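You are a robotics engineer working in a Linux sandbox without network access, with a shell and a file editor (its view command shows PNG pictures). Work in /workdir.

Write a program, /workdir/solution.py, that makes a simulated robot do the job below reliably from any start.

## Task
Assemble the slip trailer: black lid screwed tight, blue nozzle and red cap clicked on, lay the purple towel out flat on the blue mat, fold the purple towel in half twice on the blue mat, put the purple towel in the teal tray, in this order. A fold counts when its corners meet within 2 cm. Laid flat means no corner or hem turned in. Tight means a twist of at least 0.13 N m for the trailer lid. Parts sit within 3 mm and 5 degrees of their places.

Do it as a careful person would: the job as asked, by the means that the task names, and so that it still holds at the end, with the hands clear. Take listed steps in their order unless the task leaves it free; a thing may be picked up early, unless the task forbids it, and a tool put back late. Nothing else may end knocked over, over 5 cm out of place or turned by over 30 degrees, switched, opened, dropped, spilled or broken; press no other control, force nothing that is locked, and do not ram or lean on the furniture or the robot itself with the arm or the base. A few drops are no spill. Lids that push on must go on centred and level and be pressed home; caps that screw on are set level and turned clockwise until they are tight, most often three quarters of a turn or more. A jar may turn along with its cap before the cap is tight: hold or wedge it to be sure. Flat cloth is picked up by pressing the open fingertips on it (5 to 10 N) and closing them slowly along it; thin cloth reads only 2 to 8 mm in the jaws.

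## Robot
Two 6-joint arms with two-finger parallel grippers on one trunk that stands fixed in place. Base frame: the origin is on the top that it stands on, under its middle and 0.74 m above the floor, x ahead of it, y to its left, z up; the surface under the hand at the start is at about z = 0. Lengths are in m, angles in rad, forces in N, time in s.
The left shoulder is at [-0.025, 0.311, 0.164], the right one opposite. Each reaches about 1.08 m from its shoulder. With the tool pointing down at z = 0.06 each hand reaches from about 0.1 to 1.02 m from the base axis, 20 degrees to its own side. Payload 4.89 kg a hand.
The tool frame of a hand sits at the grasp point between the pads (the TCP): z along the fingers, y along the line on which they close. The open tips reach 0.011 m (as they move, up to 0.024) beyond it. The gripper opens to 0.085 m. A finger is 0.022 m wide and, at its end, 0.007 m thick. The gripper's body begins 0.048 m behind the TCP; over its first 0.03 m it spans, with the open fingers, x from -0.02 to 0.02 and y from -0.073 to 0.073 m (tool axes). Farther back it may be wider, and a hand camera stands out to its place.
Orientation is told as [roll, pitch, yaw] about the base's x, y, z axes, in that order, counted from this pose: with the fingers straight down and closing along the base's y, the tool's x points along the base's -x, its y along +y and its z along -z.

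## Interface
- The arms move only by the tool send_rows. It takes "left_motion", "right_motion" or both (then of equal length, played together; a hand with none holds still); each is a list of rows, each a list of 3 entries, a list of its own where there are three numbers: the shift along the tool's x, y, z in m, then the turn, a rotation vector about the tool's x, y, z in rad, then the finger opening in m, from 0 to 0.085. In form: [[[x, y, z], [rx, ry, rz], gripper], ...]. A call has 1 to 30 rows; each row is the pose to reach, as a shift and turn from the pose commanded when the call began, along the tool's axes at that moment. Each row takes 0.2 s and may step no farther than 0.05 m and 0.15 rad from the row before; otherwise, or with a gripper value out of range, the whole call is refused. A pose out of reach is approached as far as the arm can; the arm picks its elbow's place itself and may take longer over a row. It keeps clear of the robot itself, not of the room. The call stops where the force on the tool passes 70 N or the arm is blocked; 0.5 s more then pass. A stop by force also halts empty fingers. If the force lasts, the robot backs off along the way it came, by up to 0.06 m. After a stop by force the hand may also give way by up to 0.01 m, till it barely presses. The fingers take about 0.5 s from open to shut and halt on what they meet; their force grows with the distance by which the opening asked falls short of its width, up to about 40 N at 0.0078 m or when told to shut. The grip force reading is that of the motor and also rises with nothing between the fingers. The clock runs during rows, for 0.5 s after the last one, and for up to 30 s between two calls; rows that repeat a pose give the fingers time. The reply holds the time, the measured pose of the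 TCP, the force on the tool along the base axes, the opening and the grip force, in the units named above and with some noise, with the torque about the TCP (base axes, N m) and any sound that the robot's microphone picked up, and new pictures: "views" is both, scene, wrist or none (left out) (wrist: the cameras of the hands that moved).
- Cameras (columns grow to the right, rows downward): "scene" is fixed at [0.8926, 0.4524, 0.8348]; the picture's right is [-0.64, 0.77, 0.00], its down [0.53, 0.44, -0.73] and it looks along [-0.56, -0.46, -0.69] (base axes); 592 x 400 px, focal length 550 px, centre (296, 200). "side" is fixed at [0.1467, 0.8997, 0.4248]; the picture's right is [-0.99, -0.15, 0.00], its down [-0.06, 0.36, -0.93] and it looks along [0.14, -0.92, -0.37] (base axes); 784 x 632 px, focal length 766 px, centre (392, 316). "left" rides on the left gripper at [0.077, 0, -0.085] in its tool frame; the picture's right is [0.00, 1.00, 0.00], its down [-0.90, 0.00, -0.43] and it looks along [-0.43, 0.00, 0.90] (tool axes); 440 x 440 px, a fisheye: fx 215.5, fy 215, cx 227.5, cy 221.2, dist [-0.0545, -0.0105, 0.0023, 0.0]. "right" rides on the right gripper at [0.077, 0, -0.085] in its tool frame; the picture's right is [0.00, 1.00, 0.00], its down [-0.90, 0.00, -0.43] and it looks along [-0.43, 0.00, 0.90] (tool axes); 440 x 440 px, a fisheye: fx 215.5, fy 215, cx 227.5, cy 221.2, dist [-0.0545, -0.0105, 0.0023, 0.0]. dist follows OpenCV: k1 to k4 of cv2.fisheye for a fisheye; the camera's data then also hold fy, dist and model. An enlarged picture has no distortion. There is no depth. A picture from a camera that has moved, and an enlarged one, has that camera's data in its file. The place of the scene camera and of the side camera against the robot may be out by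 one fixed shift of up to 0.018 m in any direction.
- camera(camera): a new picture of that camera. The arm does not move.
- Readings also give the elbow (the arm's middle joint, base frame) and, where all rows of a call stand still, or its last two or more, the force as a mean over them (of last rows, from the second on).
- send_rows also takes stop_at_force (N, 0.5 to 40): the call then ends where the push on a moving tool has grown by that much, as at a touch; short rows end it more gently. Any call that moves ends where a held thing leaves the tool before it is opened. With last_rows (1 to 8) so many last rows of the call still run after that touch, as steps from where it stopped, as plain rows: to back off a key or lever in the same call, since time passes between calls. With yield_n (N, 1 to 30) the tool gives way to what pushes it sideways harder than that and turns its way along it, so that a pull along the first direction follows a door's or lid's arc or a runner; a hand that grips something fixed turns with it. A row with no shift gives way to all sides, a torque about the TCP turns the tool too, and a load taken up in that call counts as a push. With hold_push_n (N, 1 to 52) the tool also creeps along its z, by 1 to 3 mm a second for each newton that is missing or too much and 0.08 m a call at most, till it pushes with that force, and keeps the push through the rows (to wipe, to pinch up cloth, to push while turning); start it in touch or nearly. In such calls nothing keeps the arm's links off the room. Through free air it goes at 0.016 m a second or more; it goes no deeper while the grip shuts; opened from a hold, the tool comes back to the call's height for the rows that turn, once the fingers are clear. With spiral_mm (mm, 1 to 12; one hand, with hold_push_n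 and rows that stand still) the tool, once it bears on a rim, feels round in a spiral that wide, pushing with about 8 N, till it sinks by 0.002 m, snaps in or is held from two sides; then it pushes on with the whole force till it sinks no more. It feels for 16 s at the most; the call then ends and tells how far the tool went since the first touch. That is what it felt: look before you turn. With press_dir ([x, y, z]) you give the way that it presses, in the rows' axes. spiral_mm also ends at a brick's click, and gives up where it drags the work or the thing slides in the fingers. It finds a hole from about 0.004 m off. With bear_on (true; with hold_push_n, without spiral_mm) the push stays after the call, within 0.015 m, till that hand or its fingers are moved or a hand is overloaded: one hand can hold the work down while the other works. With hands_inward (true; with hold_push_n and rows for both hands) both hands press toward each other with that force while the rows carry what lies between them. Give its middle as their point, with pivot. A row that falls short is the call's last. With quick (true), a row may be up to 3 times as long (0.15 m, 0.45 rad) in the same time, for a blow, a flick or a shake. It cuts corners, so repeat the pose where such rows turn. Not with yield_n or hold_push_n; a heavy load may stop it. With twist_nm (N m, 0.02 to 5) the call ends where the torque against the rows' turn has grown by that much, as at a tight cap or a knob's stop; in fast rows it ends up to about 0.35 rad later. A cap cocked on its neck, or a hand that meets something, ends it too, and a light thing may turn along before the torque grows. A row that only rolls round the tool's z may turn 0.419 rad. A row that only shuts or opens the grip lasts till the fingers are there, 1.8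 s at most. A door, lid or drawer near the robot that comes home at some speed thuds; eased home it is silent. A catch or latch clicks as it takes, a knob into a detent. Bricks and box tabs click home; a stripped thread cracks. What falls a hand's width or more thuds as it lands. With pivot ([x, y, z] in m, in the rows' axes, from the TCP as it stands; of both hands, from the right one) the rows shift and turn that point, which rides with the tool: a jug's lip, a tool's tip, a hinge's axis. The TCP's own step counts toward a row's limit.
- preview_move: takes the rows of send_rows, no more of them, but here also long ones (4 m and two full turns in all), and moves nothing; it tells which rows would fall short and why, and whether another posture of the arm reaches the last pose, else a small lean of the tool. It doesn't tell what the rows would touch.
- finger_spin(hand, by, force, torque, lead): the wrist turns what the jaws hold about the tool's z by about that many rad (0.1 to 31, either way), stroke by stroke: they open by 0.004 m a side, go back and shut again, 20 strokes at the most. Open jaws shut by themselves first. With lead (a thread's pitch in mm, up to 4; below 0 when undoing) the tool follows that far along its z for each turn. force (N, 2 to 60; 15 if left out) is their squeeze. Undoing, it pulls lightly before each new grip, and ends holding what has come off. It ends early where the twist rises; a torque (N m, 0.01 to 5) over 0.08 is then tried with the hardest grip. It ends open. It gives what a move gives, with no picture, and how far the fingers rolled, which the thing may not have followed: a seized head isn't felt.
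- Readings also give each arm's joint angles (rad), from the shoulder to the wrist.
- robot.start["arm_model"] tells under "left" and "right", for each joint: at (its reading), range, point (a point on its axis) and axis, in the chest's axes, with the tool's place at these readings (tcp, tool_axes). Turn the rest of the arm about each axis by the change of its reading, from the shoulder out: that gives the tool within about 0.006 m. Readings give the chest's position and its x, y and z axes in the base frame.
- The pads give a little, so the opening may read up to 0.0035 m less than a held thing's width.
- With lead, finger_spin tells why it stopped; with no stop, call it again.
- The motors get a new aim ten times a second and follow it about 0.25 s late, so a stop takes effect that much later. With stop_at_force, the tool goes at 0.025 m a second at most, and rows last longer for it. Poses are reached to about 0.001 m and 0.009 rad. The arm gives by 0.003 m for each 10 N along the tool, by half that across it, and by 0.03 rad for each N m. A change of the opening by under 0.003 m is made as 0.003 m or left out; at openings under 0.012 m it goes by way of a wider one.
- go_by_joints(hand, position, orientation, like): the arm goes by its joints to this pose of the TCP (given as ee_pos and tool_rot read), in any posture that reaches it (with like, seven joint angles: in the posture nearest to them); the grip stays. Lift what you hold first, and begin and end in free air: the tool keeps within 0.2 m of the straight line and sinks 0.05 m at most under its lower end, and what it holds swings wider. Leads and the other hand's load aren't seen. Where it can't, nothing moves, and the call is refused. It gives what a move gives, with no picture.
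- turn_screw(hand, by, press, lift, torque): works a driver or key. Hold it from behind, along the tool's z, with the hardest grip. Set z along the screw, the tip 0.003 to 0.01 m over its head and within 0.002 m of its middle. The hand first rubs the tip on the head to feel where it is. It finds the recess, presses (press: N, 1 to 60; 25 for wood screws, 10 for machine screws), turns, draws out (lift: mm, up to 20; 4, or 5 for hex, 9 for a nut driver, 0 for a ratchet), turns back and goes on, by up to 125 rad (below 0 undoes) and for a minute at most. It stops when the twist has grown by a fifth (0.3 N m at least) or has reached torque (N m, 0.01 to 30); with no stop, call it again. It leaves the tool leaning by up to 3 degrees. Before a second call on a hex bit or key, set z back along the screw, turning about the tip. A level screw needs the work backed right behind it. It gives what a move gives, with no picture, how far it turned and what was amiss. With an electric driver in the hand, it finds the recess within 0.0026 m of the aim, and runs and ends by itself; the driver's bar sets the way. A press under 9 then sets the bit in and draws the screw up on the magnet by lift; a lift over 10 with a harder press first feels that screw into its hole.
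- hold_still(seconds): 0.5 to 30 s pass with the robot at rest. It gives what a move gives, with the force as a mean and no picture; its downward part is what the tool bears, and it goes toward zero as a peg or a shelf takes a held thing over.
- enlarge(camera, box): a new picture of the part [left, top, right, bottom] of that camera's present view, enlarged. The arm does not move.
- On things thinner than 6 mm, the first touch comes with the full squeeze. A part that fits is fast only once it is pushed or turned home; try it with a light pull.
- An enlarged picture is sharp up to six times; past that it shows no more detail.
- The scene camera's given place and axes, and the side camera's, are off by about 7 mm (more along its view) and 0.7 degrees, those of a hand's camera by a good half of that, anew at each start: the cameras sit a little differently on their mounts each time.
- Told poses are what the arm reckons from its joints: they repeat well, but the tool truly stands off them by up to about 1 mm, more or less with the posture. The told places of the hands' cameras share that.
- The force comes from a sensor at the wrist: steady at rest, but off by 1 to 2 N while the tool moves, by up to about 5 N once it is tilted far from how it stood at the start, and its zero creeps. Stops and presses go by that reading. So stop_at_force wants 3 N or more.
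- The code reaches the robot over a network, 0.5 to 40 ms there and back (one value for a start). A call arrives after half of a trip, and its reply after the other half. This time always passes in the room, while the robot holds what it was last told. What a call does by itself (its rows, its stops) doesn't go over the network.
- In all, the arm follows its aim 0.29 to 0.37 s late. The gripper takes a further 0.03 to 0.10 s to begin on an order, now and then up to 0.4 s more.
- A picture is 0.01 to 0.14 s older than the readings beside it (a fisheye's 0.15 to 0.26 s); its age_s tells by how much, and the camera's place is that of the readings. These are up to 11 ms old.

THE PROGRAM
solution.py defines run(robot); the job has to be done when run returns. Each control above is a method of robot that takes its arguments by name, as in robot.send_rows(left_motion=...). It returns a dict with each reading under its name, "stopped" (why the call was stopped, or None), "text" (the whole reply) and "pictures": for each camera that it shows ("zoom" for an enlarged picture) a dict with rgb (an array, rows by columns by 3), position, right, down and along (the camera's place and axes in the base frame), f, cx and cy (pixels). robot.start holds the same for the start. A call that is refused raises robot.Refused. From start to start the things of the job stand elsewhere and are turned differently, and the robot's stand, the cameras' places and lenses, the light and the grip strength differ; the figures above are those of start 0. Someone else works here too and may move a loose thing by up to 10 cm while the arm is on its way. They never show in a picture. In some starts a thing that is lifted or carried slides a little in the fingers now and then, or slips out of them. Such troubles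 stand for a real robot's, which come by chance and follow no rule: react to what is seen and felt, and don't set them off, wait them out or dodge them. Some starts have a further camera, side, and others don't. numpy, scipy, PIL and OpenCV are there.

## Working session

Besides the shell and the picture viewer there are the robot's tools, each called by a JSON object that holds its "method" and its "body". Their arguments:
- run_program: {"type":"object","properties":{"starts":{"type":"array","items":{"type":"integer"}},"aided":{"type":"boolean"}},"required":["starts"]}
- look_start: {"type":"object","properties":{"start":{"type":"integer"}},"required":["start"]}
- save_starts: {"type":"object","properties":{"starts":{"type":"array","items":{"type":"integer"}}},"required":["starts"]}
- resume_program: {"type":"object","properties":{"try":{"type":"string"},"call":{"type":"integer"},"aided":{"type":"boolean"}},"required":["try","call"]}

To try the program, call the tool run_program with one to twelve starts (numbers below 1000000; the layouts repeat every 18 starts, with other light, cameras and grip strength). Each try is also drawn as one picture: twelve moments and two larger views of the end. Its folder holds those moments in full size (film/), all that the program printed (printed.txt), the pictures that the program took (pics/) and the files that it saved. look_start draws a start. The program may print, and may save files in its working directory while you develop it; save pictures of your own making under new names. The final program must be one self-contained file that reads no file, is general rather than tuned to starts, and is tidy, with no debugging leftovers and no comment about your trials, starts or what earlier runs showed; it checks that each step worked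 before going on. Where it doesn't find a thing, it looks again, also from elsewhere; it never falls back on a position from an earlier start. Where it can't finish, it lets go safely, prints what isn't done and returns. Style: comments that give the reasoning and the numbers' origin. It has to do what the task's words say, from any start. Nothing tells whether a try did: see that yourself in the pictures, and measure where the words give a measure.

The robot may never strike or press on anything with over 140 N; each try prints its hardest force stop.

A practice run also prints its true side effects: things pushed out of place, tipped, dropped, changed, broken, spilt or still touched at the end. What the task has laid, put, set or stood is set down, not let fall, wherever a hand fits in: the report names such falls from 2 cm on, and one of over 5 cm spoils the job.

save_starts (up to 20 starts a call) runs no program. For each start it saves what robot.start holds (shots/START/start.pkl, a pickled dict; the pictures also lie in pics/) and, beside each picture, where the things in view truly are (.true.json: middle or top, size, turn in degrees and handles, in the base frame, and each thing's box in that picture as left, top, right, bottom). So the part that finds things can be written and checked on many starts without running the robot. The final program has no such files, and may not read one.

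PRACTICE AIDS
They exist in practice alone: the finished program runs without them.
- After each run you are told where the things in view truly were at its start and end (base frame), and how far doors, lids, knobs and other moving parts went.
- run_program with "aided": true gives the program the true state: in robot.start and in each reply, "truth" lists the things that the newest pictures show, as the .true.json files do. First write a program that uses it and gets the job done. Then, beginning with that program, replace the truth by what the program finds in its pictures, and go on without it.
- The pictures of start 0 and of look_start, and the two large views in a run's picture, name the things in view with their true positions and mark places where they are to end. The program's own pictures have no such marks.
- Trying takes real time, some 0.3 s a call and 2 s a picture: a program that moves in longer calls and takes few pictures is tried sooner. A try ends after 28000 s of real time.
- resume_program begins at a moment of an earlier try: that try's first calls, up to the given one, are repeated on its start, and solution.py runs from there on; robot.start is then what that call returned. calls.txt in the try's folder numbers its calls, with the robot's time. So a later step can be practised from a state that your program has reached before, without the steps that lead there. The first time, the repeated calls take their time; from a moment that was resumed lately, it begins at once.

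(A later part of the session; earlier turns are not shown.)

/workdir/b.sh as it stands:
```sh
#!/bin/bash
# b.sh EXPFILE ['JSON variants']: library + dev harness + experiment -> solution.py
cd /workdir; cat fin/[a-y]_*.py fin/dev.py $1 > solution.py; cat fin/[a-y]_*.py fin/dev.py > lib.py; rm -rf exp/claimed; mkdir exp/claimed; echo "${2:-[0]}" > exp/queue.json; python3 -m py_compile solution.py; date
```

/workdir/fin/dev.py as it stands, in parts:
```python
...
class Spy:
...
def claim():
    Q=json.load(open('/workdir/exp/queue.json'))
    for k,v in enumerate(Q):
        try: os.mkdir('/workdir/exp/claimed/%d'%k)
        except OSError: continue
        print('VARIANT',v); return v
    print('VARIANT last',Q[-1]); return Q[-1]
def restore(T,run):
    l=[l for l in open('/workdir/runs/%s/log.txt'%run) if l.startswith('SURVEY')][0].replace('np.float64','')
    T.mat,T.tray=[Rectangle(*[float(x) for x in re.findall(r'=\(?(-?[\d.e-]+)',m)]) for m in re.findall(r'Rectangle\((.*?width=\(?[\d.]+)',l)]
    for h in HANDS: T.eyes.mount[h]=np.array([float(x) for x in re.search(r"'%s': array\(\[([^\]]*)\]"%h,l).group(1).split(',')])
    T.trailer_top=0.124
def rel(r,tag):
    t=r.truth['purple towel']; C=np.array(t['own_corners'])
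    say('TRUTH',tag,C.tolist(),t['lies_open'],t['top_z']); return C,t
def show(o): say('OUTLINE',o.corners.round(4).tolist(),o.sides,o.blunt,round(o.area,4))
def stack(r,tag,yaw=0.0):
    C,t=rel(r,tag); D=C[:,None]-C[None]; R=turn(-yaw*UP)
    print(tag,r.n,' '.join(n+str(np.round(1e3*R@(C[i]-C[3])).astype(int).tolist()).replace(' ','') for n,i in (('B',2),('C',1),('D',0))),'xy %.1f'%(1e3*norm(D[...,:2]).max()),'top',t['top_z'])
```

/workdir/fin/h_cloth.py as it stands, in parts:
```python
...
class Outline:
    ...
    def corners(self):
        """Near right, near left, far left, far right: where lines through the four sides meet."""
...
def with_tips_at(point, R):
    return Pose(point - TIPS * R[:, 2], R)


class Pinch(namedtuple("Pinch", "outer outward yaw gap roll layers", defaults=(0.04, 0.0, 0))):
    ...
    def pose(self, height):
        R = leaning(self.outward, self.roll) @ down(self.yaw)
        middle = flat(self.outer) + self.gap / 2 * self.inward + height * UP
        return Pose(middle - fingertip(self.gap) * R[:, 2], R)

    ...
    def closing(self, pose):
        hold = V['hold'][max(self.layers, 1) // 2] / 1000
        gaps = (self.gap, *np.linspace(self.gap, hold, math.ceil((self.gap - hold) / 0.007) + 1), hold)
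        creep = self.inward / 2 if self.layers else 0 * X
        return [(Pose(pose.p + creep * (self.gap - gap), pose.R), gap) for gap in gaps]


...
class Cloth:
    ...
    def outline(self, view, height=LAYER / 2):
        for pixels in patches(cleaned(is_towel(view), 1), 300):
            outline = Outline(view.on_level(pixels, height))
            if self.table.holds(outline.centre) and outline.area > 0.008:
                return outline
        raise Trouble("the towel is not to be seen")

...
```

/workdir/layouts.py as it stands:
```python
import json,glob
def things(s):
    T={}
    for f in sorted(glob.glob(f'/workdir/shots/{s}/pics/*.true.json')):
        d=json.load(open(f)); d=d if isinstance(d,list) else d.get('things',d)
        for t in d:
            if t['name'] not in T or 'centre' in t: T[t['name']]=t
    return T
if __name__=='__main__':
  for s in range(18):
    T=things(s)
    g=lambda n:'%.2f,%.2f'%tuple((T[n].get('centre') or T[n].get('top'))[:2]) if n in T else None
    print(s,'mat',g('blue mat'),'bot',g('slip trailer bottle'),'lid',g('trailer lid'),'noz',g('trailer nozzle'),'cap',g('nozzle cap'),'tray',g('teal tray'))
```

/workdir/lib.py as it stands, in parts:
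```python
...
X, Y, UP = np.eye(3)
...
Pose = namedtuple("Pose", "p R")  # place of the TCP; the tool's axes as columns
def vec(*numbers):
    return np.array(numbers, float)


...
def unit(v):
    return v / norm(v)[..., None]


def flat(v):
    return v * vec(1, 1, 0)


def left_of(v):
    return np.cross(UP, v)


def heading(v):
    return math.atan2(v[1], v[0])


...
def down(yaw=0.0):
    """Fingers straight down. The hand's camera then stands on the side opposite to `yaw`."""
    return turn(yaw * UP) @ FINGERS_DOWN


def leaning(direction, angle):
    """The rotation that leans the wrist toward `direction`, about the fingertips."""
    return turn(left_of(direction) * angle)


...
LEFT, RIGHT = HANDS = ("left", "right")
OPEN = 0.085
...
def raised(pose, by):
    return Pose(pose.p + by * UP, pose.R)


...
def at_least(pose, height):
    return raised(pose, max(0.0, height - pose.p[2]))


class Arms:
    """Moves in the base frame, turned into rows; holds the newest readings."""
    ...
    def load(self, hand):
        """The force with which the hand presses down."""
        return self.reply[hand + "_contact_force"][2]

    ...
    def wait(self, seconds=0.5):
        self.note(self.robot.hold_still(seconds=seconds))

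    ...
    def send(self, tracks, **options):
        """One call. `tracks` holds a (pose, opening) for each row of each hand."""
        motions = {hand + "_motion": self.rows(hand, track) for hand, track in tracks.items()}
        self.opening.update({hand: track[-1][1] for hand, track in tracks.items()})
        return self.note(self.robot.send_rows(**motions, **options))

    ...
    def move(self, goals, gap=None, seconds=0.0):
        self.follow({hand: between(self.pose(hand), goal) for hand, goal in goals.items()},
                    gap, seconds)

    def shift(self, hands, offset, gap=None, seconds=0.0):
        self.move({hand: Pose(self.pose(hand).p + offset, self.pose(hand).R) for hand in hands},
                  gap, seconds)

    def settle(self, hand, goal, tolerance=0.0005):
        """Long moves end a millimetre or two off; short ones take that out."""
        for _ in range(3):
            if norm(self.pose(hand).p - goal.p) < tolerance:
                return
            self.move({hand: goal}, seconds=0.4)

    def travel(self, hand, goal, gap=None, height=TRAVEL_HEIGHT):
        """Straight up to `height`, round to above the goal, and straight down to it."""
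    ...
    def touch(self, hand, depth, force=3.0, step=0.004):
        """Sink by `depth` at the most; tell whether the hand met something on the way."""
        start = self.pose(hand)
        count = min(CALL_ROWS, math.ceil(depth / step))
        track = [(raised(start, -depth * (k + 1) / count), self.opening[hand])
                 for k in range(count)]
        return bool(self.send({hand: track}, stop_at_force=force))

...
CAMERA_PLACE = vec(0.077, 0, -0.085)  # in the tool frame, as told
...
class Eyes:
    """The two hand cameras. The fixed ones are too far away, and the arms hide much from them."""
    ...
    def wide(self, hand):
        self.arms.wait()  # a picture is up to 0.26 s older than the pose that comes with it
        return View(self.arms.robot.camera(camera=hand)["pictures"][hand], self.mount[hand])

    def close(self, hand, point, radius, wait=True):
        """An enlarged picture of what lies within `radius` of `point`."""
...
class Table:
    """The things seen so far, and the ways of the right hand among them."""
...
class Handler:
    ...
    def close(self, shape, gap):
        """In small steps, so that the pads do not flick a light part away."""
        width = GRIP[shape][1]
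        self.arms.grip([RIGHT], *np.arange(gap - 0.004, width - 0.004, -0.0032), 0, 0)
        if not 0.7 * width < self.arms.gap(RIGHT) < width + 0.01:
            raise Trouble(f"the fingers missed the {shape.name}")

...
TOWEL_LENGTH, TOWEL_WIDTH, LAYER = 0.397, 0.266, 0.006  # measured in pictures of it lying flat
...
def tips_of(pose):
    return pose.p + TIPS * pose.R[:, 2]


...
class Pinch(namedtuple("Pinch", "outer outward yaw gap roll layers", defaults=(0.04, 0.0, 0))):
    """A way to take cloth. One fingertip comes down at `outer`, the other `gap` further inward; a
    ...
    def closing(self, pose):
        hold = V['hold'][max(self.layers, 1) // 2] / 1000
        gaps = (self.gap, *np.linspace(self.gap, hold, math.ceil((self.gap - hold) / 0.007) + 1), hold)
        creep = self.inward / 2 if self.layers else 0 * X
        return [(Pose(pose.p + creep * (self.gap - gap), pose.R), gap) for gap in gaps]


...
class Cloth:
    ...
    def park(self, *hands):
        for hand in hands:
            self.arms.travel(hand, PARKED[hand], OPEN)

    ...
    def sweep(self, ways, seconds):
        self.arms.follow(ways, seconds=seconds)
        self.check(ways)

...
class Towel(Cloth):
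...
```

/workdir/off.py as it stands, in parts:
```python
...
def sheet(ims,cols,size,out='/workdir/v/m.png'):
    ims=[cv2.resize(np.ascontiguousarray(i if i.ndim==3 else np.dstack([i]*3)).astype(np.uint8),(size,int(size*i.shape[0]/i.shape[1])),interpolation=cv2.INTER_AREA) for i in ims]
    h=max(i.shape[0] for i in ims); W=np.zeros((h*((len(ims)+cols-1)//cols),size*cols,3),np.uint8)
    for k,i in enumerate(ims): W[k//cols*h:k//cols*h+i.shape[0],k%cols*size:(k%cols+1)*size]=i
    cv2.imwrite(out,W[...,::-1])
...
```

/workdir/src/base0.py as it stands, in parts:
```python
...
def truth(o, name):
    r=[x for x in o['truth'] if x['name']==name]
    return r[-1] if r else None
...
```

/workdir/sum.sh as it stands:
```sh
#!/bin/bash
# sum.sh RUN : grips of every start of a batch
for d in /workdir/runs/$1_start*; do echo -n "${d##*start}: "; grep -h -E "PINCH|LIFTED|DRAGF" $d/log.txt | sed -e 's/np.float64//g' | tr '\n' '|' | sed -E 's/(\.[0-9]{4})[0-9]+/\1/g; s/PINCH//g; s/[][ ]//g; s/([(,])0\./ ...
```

{"method": "run_program", "body": {"starts": [0,2,3,7,9,10,12,13], "aided": true}}

```text
start 0: the program ran to its end; ended at 325 s after 167 calls; force stops 0; side effects: none; picture: runs/050_start0/film.png
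truly, at the start (base frame, m): slip trailer bottle middle [0.543, -0.162, 0.042], turned 14.0 degrees; trailer lid middle [0.409, -0.198, 0.013], turned -108.0 degrees; trailer nozzle middle [0.233, -0.135, 0.007], turned -75.0 degrees; nozzle cap middle [0.278, -0.233, 0.008], turned 59.0 degrees; purple towel middle [0.3, 0.172, 0.021], its own corners [[0.219, 0.154, 0.003], [0.323, 0.248, 0.004], [0.432, 0.155, 0.003], [0.239, 0.075, 0.003]], 29% lying open; blue mat top [0.42, 0.125, 0.0], turned -90.0 degrees; teal tray top [0.489, -0.382, 0.004], turned -85.0 degrees; teal tray middle [0.489, -0.382, 0.02], turned 5.0 degrees
truly, at the end (base frame, m): slip trailer bottle middle [0.543, -0.162, 0.042], turned 14.0 degrees; trailer lid middle [0.409, -0.198, 0.013], turned -108.0 degrees; trailer nozzle middle [0.233, -0.135, 0.007], turned -75.0 degrees; nozzle cap middle [0.278, -0.233, 0.008], turned 59.0 degrees; purple towel middle [0.468, -0.384, 0.017], its own corners [[0.574, -0.418, 0.023], [0.577, -0.441, 0.016], [0.573, -0.432, 0.011], [0.563, -0.431, 0.007]], 27% lying open; blue mat top [0.42, 0.125, 0.0], turned -90.0 degrees; teal tray top [0.489, -0.382, 0.004], turned -85.0 degrees; teal tray middle [0.489, -0.382, 0.02], turned 5.0 degrees; clay pat middle [0.86, -0.35, 0.134], turned -81.0 degrees; clay pat middle [0.86, -0.275, 0.134], turned -79.0 degrees; round sponge middle [0.87, -0.46, 0.134]; clay pat middle [0.86, -0.2, 0.134], turned -79.0 degrees; folded orange t-shirt middle [0.351, 0.55, 0.031], turned -89.0 degrees; folded orange t-shirt middle [0.35, 0.542, 0.01], turned -91.0 degrees; clay scale tare button middle [0.995, -0.224, 0.139], slid to -0.0 (shut 0.0, open 0.002); orange t-shirt middle [0.655, 0.575, 0.036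], its own corners (two of the hem, then the upper outer ends) [[0.585, 0.573, 0.006], [0.646, 0.574, 0.006], [0.685, 0.479, 0.005], [0.598, 0.656, 0.009]], the middle of its top edge [0.74, 0.577, 0.007], 19% lying open
truly, parts that move: clay scale tare button slides from 0 (shut) to 2 (open) mm: -0 at the start, -0 to -0 on the way, -0 at the end
VARIANT {'g': 0.082, 'roll': 0.33, 'hold': [6, 11, 17]}
FLAT 76 398 385 270 271 diag 485 467 0.99 0.01
F1 97 [4. 9. 7.] [5. 2. 7.]
F2 118 B[4,8,5] C[14,14,12] D[-5,8,26] xy 19.9 top 0.036
DRAG 144 B[4,9,5] C[14,15,12] D[-4,9,24] xy 20.5 top 0.036
TRAY 165 B[2,10,4] C[11,13,9] D[-12,12,16] xy 23.2 top 0.038

start 2: the program ran to its end; ended at 311 s after 168 calls; force stops 0; side effects: none; picture: runs/050_start2/film.png
truly, at the start (base frame, m): slip trailer bottle middle [0.579, -0.176, 0.042], turned -90.0 degrees; trailer lid middle [0.358, -0.207, 0.013], turned -66.0 degrees; trailer nozzle middle [0.222, -0.265, 0.007], turned 170.0 degrees; nozzle cap middle [0.487, -0.168, 0.008], turned 136.0 degrees; purple towel middle [0.3, 0.172, 0.021], its own corners [[0.219, 0.154, 0.003], [0.323, 0.248, 0.004], [0.432, 0.155, 0.003], [0.239, 0.074, 0.003]], 29% lying open; blue mat top [0.42, 0.125, 0.0], turned -90.0 degrees; teal tray top [0.451, -0.405, 0.004], turned -76.0 degrees; teal tray middle [0.451, -0.405, 0.02], turned 14.0 degrees
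truly, at the end (base frame, m): slip trailer bottle middle [0.579, -0.176, 0.042], turned -90.0 degrees; trailer lid middle [0.358, -0.207, 0.013], turned -66.0 degrees; trailer nozzle middle [0.222, -0.265, 0.007], turned 170.0 degrees; nozzle cap middle [0.487, -0.168, 0.008], turned 136.0 degrees; purple towel middle [0.428, -0.416, 0.015], its own corners [[0.533, -0.437, 0.028], [0.538, -0.455, 0.016], [0.54, -0.455, 0.01], [0.536, -0.443, 0.007]], 28% lying open; blue mat top [0.42, 0.125, 0.0], turned -90.0 degrees; teal tray top [0.451, -0.405, 0.004], turned -76.0 degrees; teal tray middle [0.451, -0.405, 0.02], turned 14.0 degrees; clay pat middle [0.86, -0.35, 0.134], turned -81.0 degrees; round sponge middle [0.87, -0.46, 0.134]; clay pat middle [0.86, -0.275, 0.134], turned -79.0 degrees; folded orange t-shirt middle [0.351, 0.55, 0.031], turned -89.0 degrees; folded orange t-shirt middle [0.35, 0.542, 0.01], turned -91.0 degrees; clay pat middle [0.86, -0.2, 0.134], turned -79.0 degrees; orange t-shirt middle [0.655, 0.575, 0.036], its own corners (two of the hem, then the upper outer ends) [[0.585, 0.573, 0.006], [0.647, 0.574, 0.006], [0.685, 0.479, 0.005], [0.598, 0.655, 0.009]], the middle of its top edge [0.74, 0.577, 0.007], 19% lying open; shirt basket middle [0.65, 0.57, 0.03], turned -90.0 degrees
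truly, parts that move: clay scale tare button slides from 0 (shut) to 2 (open) mm: -0 at the start, -0 to -0 on the way, -0 at the end
VARIANT {'g': 0.072, 'roll': 0.4, 'hold': [7, 13, 20]}
FLAT 76 395 384 267 273 diag 485 463 0.97 0.013
F1 97 [14.  2.  6.] [16.  6. 16.]
F2 119 B[13,2,5] C[12,-3,11] D[-6,-8,25] xy 21.5 top 0.037
DRAG 145 B[13,2,5] C[13,-3,10] D[-5,-7,25] xy 20.1 top 0.036
TRAY 166 B[13,1,3] C[12,-1,9] D[-7,-1,21] xy 19.3 top 0.038

start 3: the program ran to its end; ended at 184 s after 91 calls; force stops 0; side effects: club towel is still touched; picture: runs/050_start3/film.png
truly, at the start (base frame, m): slip trailer bottle middle [0.501, -0.186, 0.042], turned -41.0 degrees; trailer lid middle [0.402, -0.205, 0.013], turned 78.0 degrees; trailer nozzle middle [0.348, -0.168, 0.007], turned 51.0 degrees; nozzle cap middle [0.301, -0.201, 0.008], turned -13.0 degrees; purple towel middle [0.3, 0.172, 0.021], its own corners [[0.219, 0.154, 0.003], [0.323, 0.248, 0.004], [0.432, 0.155, 0.003], [0.239, 0.074, 0.003]], 29% lying open; blue mat top [0.42, 0.125, 0.0], turned -90.0 degrees; teal tray top [0.417, -0.397, 0.004], turned -77.0 degrees; teal tray middle [0.417, -0.397, 0.02], turned 13.0 degrees; clay pat middle [0.86, -0.2, 0.134], turned -79.0 degrees; clay pat middle [0.86, -0.275, 0.134], turned -79.0 degrees
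truly, at the end (base frame, m): slip trailer bottle middle [0.501, -0.186, 0.042], turned -41.0 degrees; trailer lid middle [0.402, -0.205, 0.013], turned 78.0 degrees; trailer nozzle middle [0.348, -0.168, 0.007], turned 51.0 degrees; nozzle cap middle [0.301, -0.201, 0.008], turned -13.0 degrees; purple towel middle [0.379, 0.099, 0.01], its own corners [[0.25, 0.18, 0.003], [0.234, 0.189, 0.004], [0.509, 0.216, 0.003], [0.527, 0.164, 0.003]], 52% lying open; blue mat top [0.42, 0.125, 0.0], turned -90.0 degrees; teal tray top [0.417, -0.397, 0.004], turned -77.0 degrees; clay pat middle [0.86, -0.2, 0.134], turned -79.0 degrees; teal tray middle [0.417, -0.397, 0.02], turned 13.0 degrees
truly, parts that move: clay scale tare button slides from 0 (shut) to 2 (open) mm: -0 at the start, -0 to -0 on the way, -0 at the end
VARIANT {'g': 0.072, 'roll': 0.4, 'hold': [6, 11, 17], 'kroll': 1.0}
FLAT 77 398 388 267 276 diag 489 466 0.99 0.011
^^^^^^^^^^^
  File "solution.py", line 1485, in sweep
    self.arms.follow(ways, seconds=seconds)
    ~~~~~~~~~~~~~~~~^^^^^^^^^^^^^^^^^^^^^^^
  File "solution.py", line 271, in follow
    raise Trouble(f"a move ended early ({stopped or 'out of reach'})")
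<run_path>.Trouble: a move ended early (stopped in row 6 (right hand): the held thing left the tool; the commanded pose is now the measured one)

start 7: the program ran to its end; ended at 75 s after 42 calls; force stops 0; side effects: none; picture: runs/050_start7/film.png
truly, at the start (base frame, m): slip trailer bottle middle [0.562, -0.212, 0.042], turned -61.0 degrees; trailer lid middle [0.438, -0.245, 0.013], turned -55.0 degrees; trailer nozzle middle [0.335, -0.245, 0.007], turned -90.0 degrees; nozzle cap middle [0.179, -0.233, 0.008], turned -171.0 degrees; purple towel middle [0.3, 0.122, 0.021], its own corners [[0.219, 0.104, 0.003], [0.323, 0.198, 0.004], [0.432, 0.105, 0.003], [0.239, 0.024, 0.003]], 29% lying open; blue mat top [0.42, 0.075, 0.0], turned -90.0 degrees; teal tray top [0.364, -0.431, 0.004], turned -101.0 degrees; teal tray middle [0.364, -0.431, 0.02], turned -11.0 degrees
truly, at the end (base frame, m): slip trailer bottle middle [0.562, -0.212, 0.042], turned -61.0 degrees; trailer lid middle [0.438, -0.245, 0.013], turned -55.0 degrees; trailer nozzle middle [0.335, -0.245, 0.007], turned -90.0 degrees; nozzle cap middle [0.179, -0.233, 0.008], turned -171.0 degrees; purple towel middle [0.375, 0.109, 0.021], its own corners [[0.241, 0.105, 0.003], [0.49, 0.07, 0.003], [0.513, 0.047, 0.003], [0.445, 0.094, 0.003]], 30% lying open; blue mat top [0.42, 0.075, 0.0], turned -90.0 degrees; teal tray top [0.364, -0.431, 0.004], turned -101.0 degrees; teal tray middle [0.364, -0.431, 0.02], turned -11.0 degrees
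truly, parts that move: clay scale tare button slides from 0 (shut) to 2 (open) mm: -0 at the start, -0 to -0 on the way, -0 at the end
VARIANT {'g': 0.072, 'roll': 0.4, 'hold': [7, 13, 20], 'kroll': 1.0}
^^^^^^^^^^^
  File "solution.py", line 1485, in sweep
    self.arms.follow(ways, seconds=seconds)
    ~~~~~~~~~~~~~~~~^^^^^^^^^^^^^^^^^^^^^^^
  File "solution.py", line 271, in follow
    raise Trouble(f"a move ended early ({stopped or 'out of reach'})")
<run_path>.Trouble: a move ended early (stopped in row 17 (left hand): the held thing left the tool; the commanded pose is now the measured one)

start 9: the program ran to its end; ended at 305 s after 151 calls; force stops 0; side effects: none; picture: runs/050_start9/film.png
truly, at the start (base frame, m): slip trailer bottle middle [0.577, -0.177, 0.042], turned -120.0 degrees; trailer lid middle [0.484, -0.202, 0.013], turned 88.0 degrees; trailer nozzle middle [0.269, -0.23, 0.007], turned -109.0 degrees; nozzle cap middle [0.358, -0.189, 0.008], turned 177.0 degrees; purple towel middle [0.3, 0.172, 0.021], its own corners [[0.219, 0.154, 0.003], [0.323, 0.248, 0.004], [0.432, 0.155, 0.003], [0.239, 0.074, 0.003]], 29% lying open; blue mat top [0.42, 0.125, 0.0], turned -90.0 degrees; teal tray top [0.41, -0.389, 0.004], turned -88.0 degrees; teal tray middle [0.41, -0.389, 0.02], turned 2.0 degrees; clay pat middle [0.86, -0.2, 0.134], turned -79.0 degrees; round sponge middle [0.87, -0.46, 0.134]; clay pat middle [0.86, -0.275, 0.134], turned -79.0 degrees
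truly, at the end (base frame, m): slip trailer bottle middle [0.577, -0.177, 0.042], turned -120.0 degrees; trailer lid middle [0.484, -0.202, 0.013], turned 88.0 degrees; trailer nozzle middle [0.269, -0.23, 0.007], turned -109.0 degrees; nozzle cap middle [0.358, -0.189, 0.008], turned 177.0 degrees; purple towel middle [0.381, -0.393, 0.016], its own corners [[0.481, -0.434, 0.03], [0.486, -0.455, 0.018], [0.485, -0.444, 0.012], [0.481, -0.44, 0.007]], 28% lying open; blue mat top [0.42, 0.125, 0.0], turned -90.0 degrees; teal tray top [0.41, -0.389, 0.004], turned -88.0 degrees; teal tray middle [0.41, -0.389, 0.02], turned 2.0 degrees; folded orange t-shirt middle [0.351, 0.55, 0.031], turned -89.0 degrees; clay pat middle [0.86, -0.35, 0.134], turned -81.0 degrees; folded orange t-shirt middle [0.35, 0.542, 0.01], turned -91.0 degrees; round sponge middle [0.87, -0.46, 0.134]; clay pat middle [0.86, -0.275, 0.134], turned -79.0 degrees; clay pat middle [0.86, -0.2, 0.134], turned -79.0 degrees; orange t-shirt middle [0.655, 0.575, 0.036], its own corners (two of the hem, then the upper outer ends) [[0.585, 0.573, 0.006], [0.647, 0.574, 0.006], [0.685, 0.479, 0.005], [0.598, 0.655, 0.009]], the middle of its top edge [0.74, 0.577, 0.007], 19% lying open; shirt basket middle [0.65, 0.57, 0.03], turned -90.0 degrees
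truly, parts that move: clay scale tare button slides from 0 (shut) to 2 (open) mm: -0 at the start, -0 to -0 on the way, -0 at the end
VARIANT {'g': 0.072, 'roll': 0.33, 'hold': [8, 16, 24]}
FLAT 78 397 385 268 271 diag 484 466 0.99 0.011
F1 99 [7. 8. 6.] [8. 4. 5.]
F2 121 B[6,8,5] C[17,7,16] D[-1,0,26] xy 19.3 top 0.035
TRAY 149 B[4,4,5] C[15,4,11] D[-6,0,23] xy 21.6 top 0.031

start 10: the program ran to its end; ended at 168 s after 86 calls; force stops 0; side effects: club towel is still touched; picture: runs/050_start10/film.png
truly, at the start (base frame, m): slip trailer bottle middle [0.557, -0.267, 0.042], turned -80.0 degrees; trailer lid middle [0.434, -0.293, 0.013], turned -106.0 degrees; trailer nozzle middle [0.37, -0.292, 0.007], turned -89.0 degrees; nozzle cap middle [0.268, -0.334, 0.008], turned -165.0 degrees; purple towel middle [0.25, 0.072, 0.021], its own corners [[0.169, 0.054, 0.003], [0.273, 0.148, 0.004], [0.382, 0.055, 0.003], [0.189, -0.025, 0.003]], 29% lying open; blue mat top [0.37, 0.025, 0.0], turned -90.0 degrees; teal tray top [0.316, -0.5, 0.004], turned -97.0 degrees; teal tray middle [0.316, -0.5, 0.02], turned -7.0 degrees; clay pat middle [0.81, -0.3, 0.134], turned -79.0 degrees
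truly, at the end (base frame, m): slip trailer bottle middle [0.509, -0.354, 0.042], turned -77.0 degrees; trailer lid middle [0.434, -0.293, 0.013], turned -106.0 degrees; trailer nozzle middle [0.37, -0.292, 0.007], turned -89.0 degrees; nozzle cap middle [0.268, -0.334, 0.008], turned -165.0 degrees; purple towel middle [0.379, 0.018, 0.068], its own corners [[0.299, -0.001, 0.021], [0.322, -0.003, 0.023], [0.479, 0.11, 0.005], [0.472, -0.067, 0.008]], 29% lying open; blue mat top [0.37, 0.025, 0.0], turned -90.0 degrees; teal tray top [0.316, -0.5, 0.004], turned -97.0 degrees; clay pat middle [0.81, -0.3, 0.134], turned -79.0 degrees
truly, parts that move: clay scale tare button slides from 0 (shut) to 2 (open) mm: -0 at the start, -0 to -0 on the way, -0 at the end
VARIANT {'g': 0.082, 'roll': 0.33, 'hold': [7, 13, 20], 'kroll': 1.0}
FLAT 76 397 385 268 271 diag 484 466 0.98 0.011
^^^^^^^^^^^
  File "solution.py", line 1485, in sweep
    self.arms.follow(ways, seconds=seconds)
    ~~~~~~~~~~~~~~~~^^^^^^^^^^^^^^^^^^^^^^^
  File "solution.py", line 271, in follow
    raise Trouble(f"a move ended early ({stopped or 'out of reach'})")
<run_path>.Trouble: a move ended early (stopped in row 8 (right hand): the held thing left the tool; the commanded pose is now the measured one)

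start 12: the program ran to its end; ended at 72 s after 42 calls; force stops 0; side effects: none; picture: runs/050_start12/film.png
truly, at the start (base frame, m): slip trailer bottle middle [0.412, -0.202, 0.042], turned -40.0 degrees; trailer lid middle [0.564, -0.235, 0.013], turned -45.0 degrees; trailer nozzle middle [0.271, -0.261, 0.007], turned 71.0 degrees; nozzle cap middle [0.481, -0.23, 0.008], turned -109.0 degrees; purple towel middle [0.25, 0.122, 0.021], its own corners [[0.169, 0.104, 0.003], [0.273, 0.198, 0.004], [0.382, 0.105, 0.003], [0.189, 0.024, 0.003]], 29% lying open; blue mat top [0.37, 0.075, 0.0], turned -90.0 degrees; teal tray top [0.459, -0.417, 0.004], turned -92.0 degrees; teal tray middle [0.459, -0.417, 0.02], turned -2.0 degrees; round sponge middle [0.82, -0.51, 0.134]; clay pat middle [0.81, -0.25, 0.134], turned -79.0 degrees; clay pat middle [0.81, -0.4, 0.134], turned -81.0 degrees; clay pat middle [0.81, -0.325, 0.134], turned -79.0 degrees
truly, at the end (base frame, m): slip trailer bottle middle [0.412, -0.202, 0.042], turned -40.0 degrees; trailer lid middle [0.564, -0.235, 0.013], turned -45.0 degrees; trailer nozzle middle [0.271, -0.261, 0.007], turned 71.0 degrees; nozzle cap middle [0.481, -0.23, 0.008], turned -109.0 degrees; purple towel middle [0.274, 0.124, 0.019], its own corners [[0.172, 0.101, 0.003], [0.288, 0.197, 0.004], [0.458, 0.09, 0.003], [0.185, 0.015, 0.003]], 33% lying open; blue mat top [0.37, 0.075, 0.0], turned -90.0 degrees; teal tray top [0.459, -0.417, 0.004], turned -92.0 degrees; teal tray middle [0.459, -0.417, 0.02], turned -2.0 degrees; round sponge middle [0.82, -0.51, 0.134]; clay pat middle [0.81, -0.4, 0.134], turned -81.0 degrees; clay pat middle [0.81, -0.325, 0.134], turned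 -79.0 degrees
truly, parts that move: clay scale tare button slides from 0 (shut) to 2 (open) mm: -0 at the start, -0 to -0 on the way, -0 at the end
VARIANT {'g': 0.082, 'roll': 0.4, 'hold': [8, 16, 24], 'kroll': 1.0}
^^^^^^^^^^^
  File "solution.py", line 1485, in sweep
    self.arms.follow(ways, seconds=seconds)
    ~~~~~~~~~~~~~~~~^^^^^^^^^^^^^^^^^^^^^^^
  File "solution.py", line 271, in follow
    raise Trouble(f"a move ended early ({stopped or 'out of reach'})")
<run_path>.Trouble: a move ended early (stopped in row 12 (left hand): the held thing left the tool; the commanded pose is now the measured one)

start 13: the program ran to its end; ended at 77 s after 42 calls; force stops 0; side effects: none; picture: runs/050_start13/film.png
truly, at the start (base frame, m): slip trailer bottle middle [0.547, -0.265, 0.042], turned -45.0 degrees; trailer lid middle [0.442, -0.273, 0.013], turned -2.0 degrees; trailer nozzle middle [0.277, -0.293, 0.007], turned -9.0 degrees; nozzle cap middle [0.166, -0.289, 0.008], turned -148.0 degrees; purple towel middle [0.25, 0.072, 0.021], its own corners [[0.169, 0.054, 0.003], [0.273, 0.148, 0.004], [0.382, 0.055, 0.003], [0.189, -0.025, 0.003]], 29% lying open; blue mat top [0.37, 0.025, 0.0], turned -90.0 degrees; teal tray top [0.312, -0.505, 0.004], turned -89.0 degrees; clay pat middle [0.81, -0.3, 0.134], turned -79.0 degrees; clay pat middle [0.81, -0.375, 0.134], turned -79.0 degrees; clay pat middle [0.81, -0.45, 0.134], turned -81.0 degrees; clay scale tare button middle [0.945, -0.324, 0.139], slid to -0.0 (shut 0.0, open 0.002); round sponge middle [0.82, -0.56, 0.134]; clay scale middle [1.0, -0.41, 0.129], turned 180.0 degrees
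truly, at the end (base frame, m): slip trailer bottle middle [0.547, -0.265, 0.042], turned -45.0 degrees; trailer lid middle [0.442, -0.273, 0.013], turned -2.0 degrees; trailer nozzle middle [0.277, -0.293, 0.007], turned -9.0 degrees; nozzle cap middle [0.166, -0.289, 0.008], turned -148.0 degrees; purple towel middle [0.363, 0.064, 0.022], its own corners [[0.218, 0.042, 0.004], [0.481, 0.114, 0.003], [0.497, 0.066, 0.003], [0.459, 0.068, 0.005]], 25% lying open; blue mat top [0.37, 0.025, 0.0], turned -90.0 degrees; teal tray top [0.312, -0.505, 0.004], turned -89.0 degrees; teal tray middle [0.312, -0.505, 0.02], turned 1.0 degrees; clay pat middle [0.81, -0.45, 0.134], turned -81.0 degrees; round sponge middle [0.82, -0.56, 0.134]; clay pat middle [0.81, -0.375, 0.134], turned -79.0 degrees
truly, parts that move: clay scale tare button slides from 0 (shut) to 2 (open) mm: -0 at the start, -0 to -0 on the way, -0 at the end
VARIANT {'g': 0.082, 'roll': 0.33, 'hold': [7, 13, 20]}
^^^^^^^^^^^
  File "solution.py", line 1485, in sweep
    self.arms.follow(ways, seconds=seconds)
    ~~~~~~~~~~~~~~~~^^^^^^^^^^^^^^^^^^^^^^^
  File "solution.py", line 271, in follow
    raise Trouble(f"a move ended early ({stopped or 'out of reach'})")
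<run_path>.Trouble: a move ended early (stopped in row 18 (left hand): the held thing left the tool; the commanded pose is now the measured one)
```

```bash
cd /workdir && ./sum.sh 050
```

```text
0: (.0057,6.5)|(.0067,5.0)|(.0097,18.6)|(.0065,5.7),(.0059,5.3)|(.0143,16.5),(.0119,5.6)|DRAGF2.40.48610.13420.0145|(.0197,14.9)|LIFTED0.01899.6|
10: (.0059,4.1)|(.0071,3.1)|(.0059,5.6)|(.0071,4.5),(.0071,.0)|
12: (.008,2.5)|
13: (.0071,2.9)|
2: (.0056,4.4)|(.0053,6.4)|(.0087,22.6)|(.0059,7.1),(.0065,5.3)|(.0115,3.1),(.0127,4.7)|DRAGF2.70.48090.12320.0156|(.0192,7.2)|LIFTED0.01834.4|
3: (.006,6.8)|(.0056,9.7)|(.0068,3.8)|(.0072,7.0),(.0056,5.5)|
7: (.0072,1.9)|
9: (.0065,3.8)|(.0067,6.4)|(.01,11.4)|(.0079,4.3),(.0072,6.4)|(.018,7.6),(.0168,4.7)|(.0221,3.2)|LIFTED0.02111.6|
```

```bash
cd /workdir
grep -h -E "TRUTH (F2|DRAG)" runs/050_start{0,2}/log.txt; grep -A3 DRAGF runs/050_start2/log.txt | cut -c1-180
python3 - <<'E'
p='fin/h_cloth.py'; s=open(p).read()
s=s.replace("""        hold = V['hold'][max(self.layers, 1) // 2] / 1000
        gaps = (self.gap, *np.linspace(self.gap, hold, math.ceil((self.gap - hold) / 0.007) + 1), hold)
        creep = self.inward / 2 if self.layers else 0 * X
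        return [(Pose(pose.p + creep * (self.gap - gap), pose.R), gap) for gap in gaps]
""","""        gaps = (self.gap, self.gap, *np.arange(self.gap - 0.007, 0.0119, -0.007), 0, 0)
        creep = self.inward / 2 if self.layers else 0 * X
        return [(Pose(pose.p + creep * (self.gap - max(gap, 0.004 * self.layers)), pose.R), gap)
                for gap in gaps]
""")
open(p,'w').write(s)
E
cat >> fin/dev.py <<'E'
def side_view(W,point,radius=0.09,frm=Y,dist=0.16,hand=LEFT,lean=0.75):
    """hand camera low, looking at point from direction frm"""
    a=W.arms; R=leaning(frm,lean)@down(heading(-frm))
    R=leaning(frm,lean)@down(heading(-frm)); p=Pose(flat(point)+dist*frm+0.05*UP-R@CAMERA_PLACE,R)
    p=at_least(p,0.05); a.travel(hand,p,OPEN,0.15); return W.eyes.close(hand,point,radius)
E
cat > exp/f5.py <<'E'
V={}
def run(robot):
    r=Spy(robot); a=Arms(r); e=Eyes(a); T=Table(a,e); W=Towel(T); V.update(claim()); restore(T,'050_start2')
    o=W.outline(e.wide(LEFT),0.021); stack(r,'F2'); C,t=rel(r,'x'); mid=(o.corners[1]+o.corners[2])/2+0.015*UP
    side_view(W,mid); side_view(W,flat(C[0])+vec(0,-.05,.015),frm=X)
    for lift in (0.008,0.004):
        R=down(0); point=C[0]+vec(-.025,-.02,0)
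        a.travel(LEFT,with_tips_at(flat(point)+0.04*UP,R),0.012,0.12); a.settle(LEFT,with_tips_at(flat(point)+0.04*UP,R),0.001)
        a.move({LEFT:with_tips_at(flat(point)+(0.014+lift)*UP,R)},seconds=1); a.wait(); print('F',a.load(LEFT))
        a.shift([LEFT],0.012*X,seconds=1.6); e.wide(LEFT); stack(r,'held'); print(r.truth['purple towel']['own_corners'][3]); a.shift([LEFT],0.04*UP,seconds=1)
        side_view(W,mid); stack(r,'after'); print(r.truth['purple towel']['own_corners'][3])
E
./b.sh exp/f5.py '[{}]'
```

```text
TRUTH F2 [[0.511, 0.154, 0.029], [0.53, 0.16, 0.015], [0.52, 0.154, 0.008], [0.516, 0.146, 0.003]] 0.27 0.036
TRUTH DRAG [[0.517, 0.154, 0.027], [0.535, 0.16, 0.015], [0.525, 0.154, 0.008], [0.521, 0.145, 0.003]] 0.28 0.036
TRUTH F2 [[0.505, 0.143, 0.028], [0.523, 0.148, 0.014], [0.524, 0.153, 0.008], [0.511, 0.151, 0.003]] 0.28 0.037
TRUTH DRAG [[0.511, 0.143, 0.028], [0.529, 0.147, 0.013], [0.529, 0.152, 0.008], [0.516, 0.15, 0.003]] 0.28 0.036
DRAGF 2.7 [0.4809 0.1232 0.0156]
131 l t 248.8 [0.4862, 0.1232, 0.04] [-0.003, -0.001, -0.002] F [-1.2, -0.4, 2.7] T [0.06, 0.03, 0.01] gap 0.0115 0.1 
132 l t 250.4 [0.4861, 0.123, 0.0798] [-0.003, -0.003, -0.002] F [0.1, -0.4, -0.1] T [0.06, 0.04, 0.0] gap 0.0115 0.1 
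133 l t 251.2 [0.4859, 0.1231, 0.1002] [-0.003, -0.003, -0.002] F [0.5, -0.4, 0.2] T [0.06, 0.07, 0.0] gap 0.0115 0.0 
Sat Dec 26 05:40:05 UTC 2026
```

{"method": "resume_program", "body": {"try": "050_start2", "call": 119, "aided": true}}

```text
start 2: the program ran to its end; ended at 298 s after 40 calls; force stops 0; side effects: none; picture: runs/051_start2/film.png
truly, at the start (base frame, m): slip trailer bottle middle [0.579, -0.176, 0.042], turned -90.0 degrees; trailer lid middle [0.358, -0.207, 0.013], turned -66.0 degrees; trailer nozzle middle [0.222, -0.265, 0.007], turned 170.0 degrees; nozzle cap middle [0.487, -0.168, 0.008], turned 136.0 degrees; purple towel middle [0.3, 0.172, 0.021], its own corners [[0.219, 0.154, 0.003], [0.323, 0.248, 0.004], [0.432, 0.155, 0.003], [0.239, 0.074, 0.003]], 29% lying open; blue mat top [0.42, 0.125, 0.0], turned -90.0 degrees; teal tray top [0.451, -0.405, 0.004], turned -76.0 degrees; teal tray middle [0.451, -0.405, 0.02], turned 14.0 degrees
truly, at the end (base frame, m): slip trailer bottle middle [0.579, -0.176, 0.042], turned -90.0 degrees; trailer lid middle [0.358, -0.207, 0.013], turned -66.0 degrees; trailer nozzle middle [0.222, -0.265, 0.007], turned 170.0 degrees; nozzle cap middle [0.487, -0.168, 0.008], turned 136.0 degrees; purple towel middle [0.457, 0.057, 0.011], its own corners [[0.518, 0.142, 0.027], [0.535, 0.145, 0.013], [0.535, 0.15, 0.008], [0.522, 0.148, 0.003]], 27% lying open; blue mat top [0.42, 0.125, 0.0], turned -90.0 degrees; teal tray top [0.451, -0.405, 0.004], turned -76.0 degrees; teal tray middle [0.451, -0.405, 0.02], turned 14.0 degrees; folded orange t-shirt middle [0.35, 0.542, 0.01], turned -91.0 degrees; folded orange t-shirt middle [0.351, 0.55, 0.031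], turned -89.0 degrees; shirt basket middle [0.65, 0.57, 0.03], turned -90.0 degrees; orange t-shirt middle [0.655, 0.575, 0.036], its own corners (two of the hem, then the upper outer ends) [[0.585, 0.573, 0.006], [0.647, 0.574, 0.006], [0.685, 0.479, 0.005], [0.598, 0.655, 0.009]], the middle of its top edge [0.74, 0.577, 0.007], 19% lying open
VARIANT {}
F2 2 B[13,2,5] C[12,-3,11] D[-6,-8,25] xy 21.5 top 0.037
F 1.1
held 20 B[13,2,5] C[12,-3,11] D[-3,-7,18] xy 18.4 top 0.037
[0.511, 0.151, 0.003]
after 26 B[13,2,5] C[12,-3,10] D[-5,-7,24] xy 20.1 top 0.037
[0.511, 0.151, 0.003]
F 1.5
held 34 B[13,1,6] C[12,-4,11] D[-4,-6,18] xy 18.4 top 0.036
[0.522, 0.149, 0.003]
after 40 B[13,2,5] C[13,-3,10] D[-4,-6,24] xy 18.8 top 0.036
[0.522, 0.148, 0.003]
```

```bash
cd /workdir && python3 - <<'E'
from off import *
sheet([d['pic']['rgb'] for d in load('051_start2',kind='zoom')],2,600)
E
```

```text
(no output)
```

View /workdir/v/m.png

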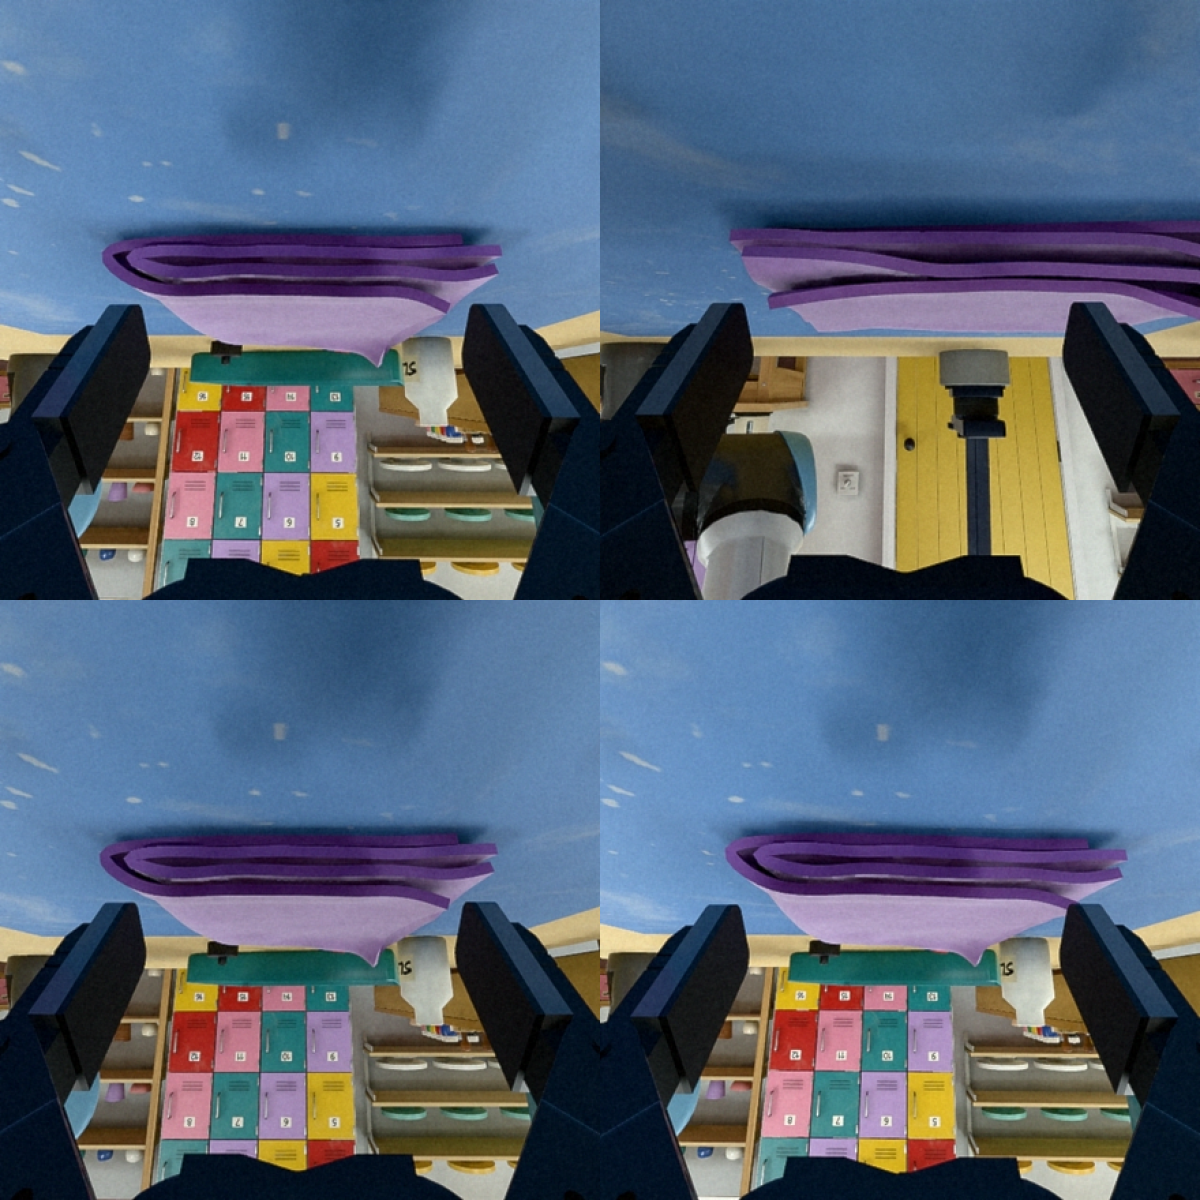

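```bash
cd /workdir
cat > exp/f5.py <<'E'
V={}
def run(robot):
    r=Spy(robot); a=Arms(r); e=Eyes(a); T=Table(a,e); W=Towel(T); V.update(claim()); restore(T,'050_start2')
    o=W.outline(e.wide(LEFT),0.009); show(o); stack(r,'F1')
    crease,corner,far,_=o.corners; ahead,hem=unit(far-corner),unit(crease-corner); across=-left_of(ahead)
    P={hand:Pinch(corner+inset*hem-0.006*ahead,-ahead,heading(side*across),0.056,0.12,2) for hand,inset,side in ((LEFT,0.022,1),(RIGHT,0.172,-1))}
    for h,p in P.items(): a.travel(h,p.pose(0.106),p.gap)
    a.move({h:p.pose(0.026) for h,p in P.items()},seconds=1.2)
    for h,p in P.items(): a.settle(h,p.pose(0.026),0.001); a.touch(h,0.036)
    def look(tag):
        t=tips_of(a.pose(LEFT)); e.close(LEFT,t+0.015*Y,0.055); C=np.array(r.truth['purple towel']['own_corners']); print(tag,'C',np.round(1e3*(C[1]-t)),'D',np.round(1e3*(C[0]-t)),'A',np.round(1e3*C[3,:2]),a.gap(LEFT))
    look('down'); tr={h:p.closing(a.pose(h)) for h,p in P.items()}; last={h:a.pose(h) for h in HANDS}
    for k0,k1 in ((0,4),(4,6),(6,20)):
        a.send({h:[(Pose(a.pose(h).p+q.p-last[h].p,a.pose(h).R),g) for q,g in tr[h][k0:k1]] for h in HANDS},hold_push_n=10); last={h:tr[h][k0:k1][-1][0] for h in HANDS}; look('close')
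    def turning(start,s):
        foot=flat(tips_of(start)); span=TOWEL_WIDTH-2*(foot-corner)@ahead
        return with_tips_at(foot+ahead*span*(1-math.cos(math.pi*s))/2+UP*(0.006+0.032*s+0.42*span*math.sin(math.pi*s)),leaning(ahead,0.82*s)@start.R)
    S={h:a.pose(h) for h in HANDS}
    for s0,s1 in ((0,.3),(.3,.65),(.65,1)):
        W.sweep({h:(lambda s,h=h: turning(S[h],s0+s*(s1-s0))) for h in HANDS},2); look('flip')
    a.send({h:[(raised(a.pose(h),0.006),0.045)]*2 for h in HANDS}); look('open')
    for k in range(3): a.shift(HANDS,(0.07*ahead+0.03*UP)/3,seconds=0.8); look('away')
    a.shift(HANDS,0.1*UP); W.park(RIGHT); side_view(W,(corner+3*far)/4+0.015*UP); stack(r,'F2')
E
./b.sh exp/f5.py '[{}]'
```

```text
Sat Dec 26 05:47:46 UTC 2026
```

{"method": "resume_program", "body": {"try": "050_start2", "call": 97, "aided": true}}

```text
start 2: the program ran to its end; ended at 247 s after 48 calls; force stops 0; side effects: none; picture: runs/052_start2/film.png
truly, at the start (base frame, m): slip trailer bottle middle [0.579, -0.176, 0.042], turned -90.0 degrees; trailer lid middle [0.358, -0.207, 0.013], turned -66.0 degrees; trailer nozzle middle [0.222, -0.265, 0.007], turned 170.0 degrees; nozzle cap middle [0.487, -0.168, 0.008], turned 136.0 degrees; purple towel middle [0.3, 0.172, 0.021], its own corners [[0.219, 0.154, 0.003], [0.323, 0.248, 0.004], [0.432, 0.155, 0.003], [0.239, 0.074, 0.003]], 29% lying open; blue mat top [0.42, 0.125, 0.0], turned -90.0 degrees; teal tray top [0.451, -0.405, 0.004], turned -76.0 degrees; teal tray middle [0.451, -0.405, 0.02], turned 14.0 degrees
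truly, at the end (base frame, m): slip trailer bottle middle [0.579, -0.176, 0.042], turned -90.0 degrees; trailer lid middle [0.358, -0.207, 0.013], turned -66.0 degrees; trailer nozzle middle [0.222, -0.265, 0.007], turned 170.0 degrees; nozzle cap middle [0.487, -0.168, 0.008], turned 136.0 degrees; purple towel middle [0.452, 0.056, 0.011], its own corners [[0.509, 0.141, 0.028], [0.526, 0.146, 0.012], [0.523, 0.154, 0.008], [0.51, 0.151, 0.003]], 28% lying open; blue mat top [0.42, 0.125, 0.0], turned -90.0 degrees; teal tray top [0.451, -0.405, 0.004], turned -76.0 degrees; teal tray middle [0.451, -0.405, 0.02], turned 14.0 degrees; folded orange t-shirt middle [0.35, 0.542, 0.01], turned -91.0 degrees; folded orange t-shirt middle [0.351, 0.55, 0.031], turned -89.0 degrees; shirt basket middle [0.65, 0.57, 0.03], turned -90.0 degrees; orange t-shirt middle [0.655, 0.575, 0.036], its own corners (two of the hem, then the upper outer ends) [[0.585, 0.573, 0.006], [0.647, 0.574, 0.006], [0.685, 0.479, 0.005], [0.598, 0.655, 0.009]], the middle of its top edge [0.74, 0.577, 0.007], 19% lying open
VARIANT {}
F1 2 B[14,2,6] C[-261,0,16] D[-277,-6,0] xy 291.1 top 0.019
down C [-9. 16. 22.] D [-26.  11.   3.] A [518. 147.] 0.0564
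close C [-2. 14. 35.] D [-17.  11.   2.] A [512. 150.] 0.0403
close C [ 6. 11. 37.] D [-10.  10.   1.] A [512. 150.] 0.0273
close C [-4. 14. 35.] D [-3. 10.  2.] A [510. 151.] 0.0071
flip C [ 4. 14. 34.] D [-2. 10.  2.] A [510. 151.] 0.0065
flip C [14. 15. 31.] D [-1. 10.  3.] A [510. 151.] 0.0065
flip C [22. 15. 26.] D [ 0. 10.  4.] A [510. 151.] 0.0065
open C [38. 13. 16.] D [ 4. -1. 19.] A [510. 151.] 0.0456
away C [23.  5.  0.] D [ 8.  1. -2.] A [510. 151.] 0.0456
away C [ 16.  15. -53.] D [ -1.  10. -37.] A [510. 151.] 0.0456
away C [ -7.  15. -62.] D [-24.  10. -46.] A [510. 151.] 0.0456
F2 48 B[13,3,5] C[16,-5,9] D[-1,-10,25] xy 19.1 top 0.038
```

```bash
cd /workdir && python3 - <<'E'
from off import *
sheet([d['pic']['rgb'][::-1,::-1] for d in load('052_start2',kind='zoom')],4,400)
E
```

```text
(no output)
```

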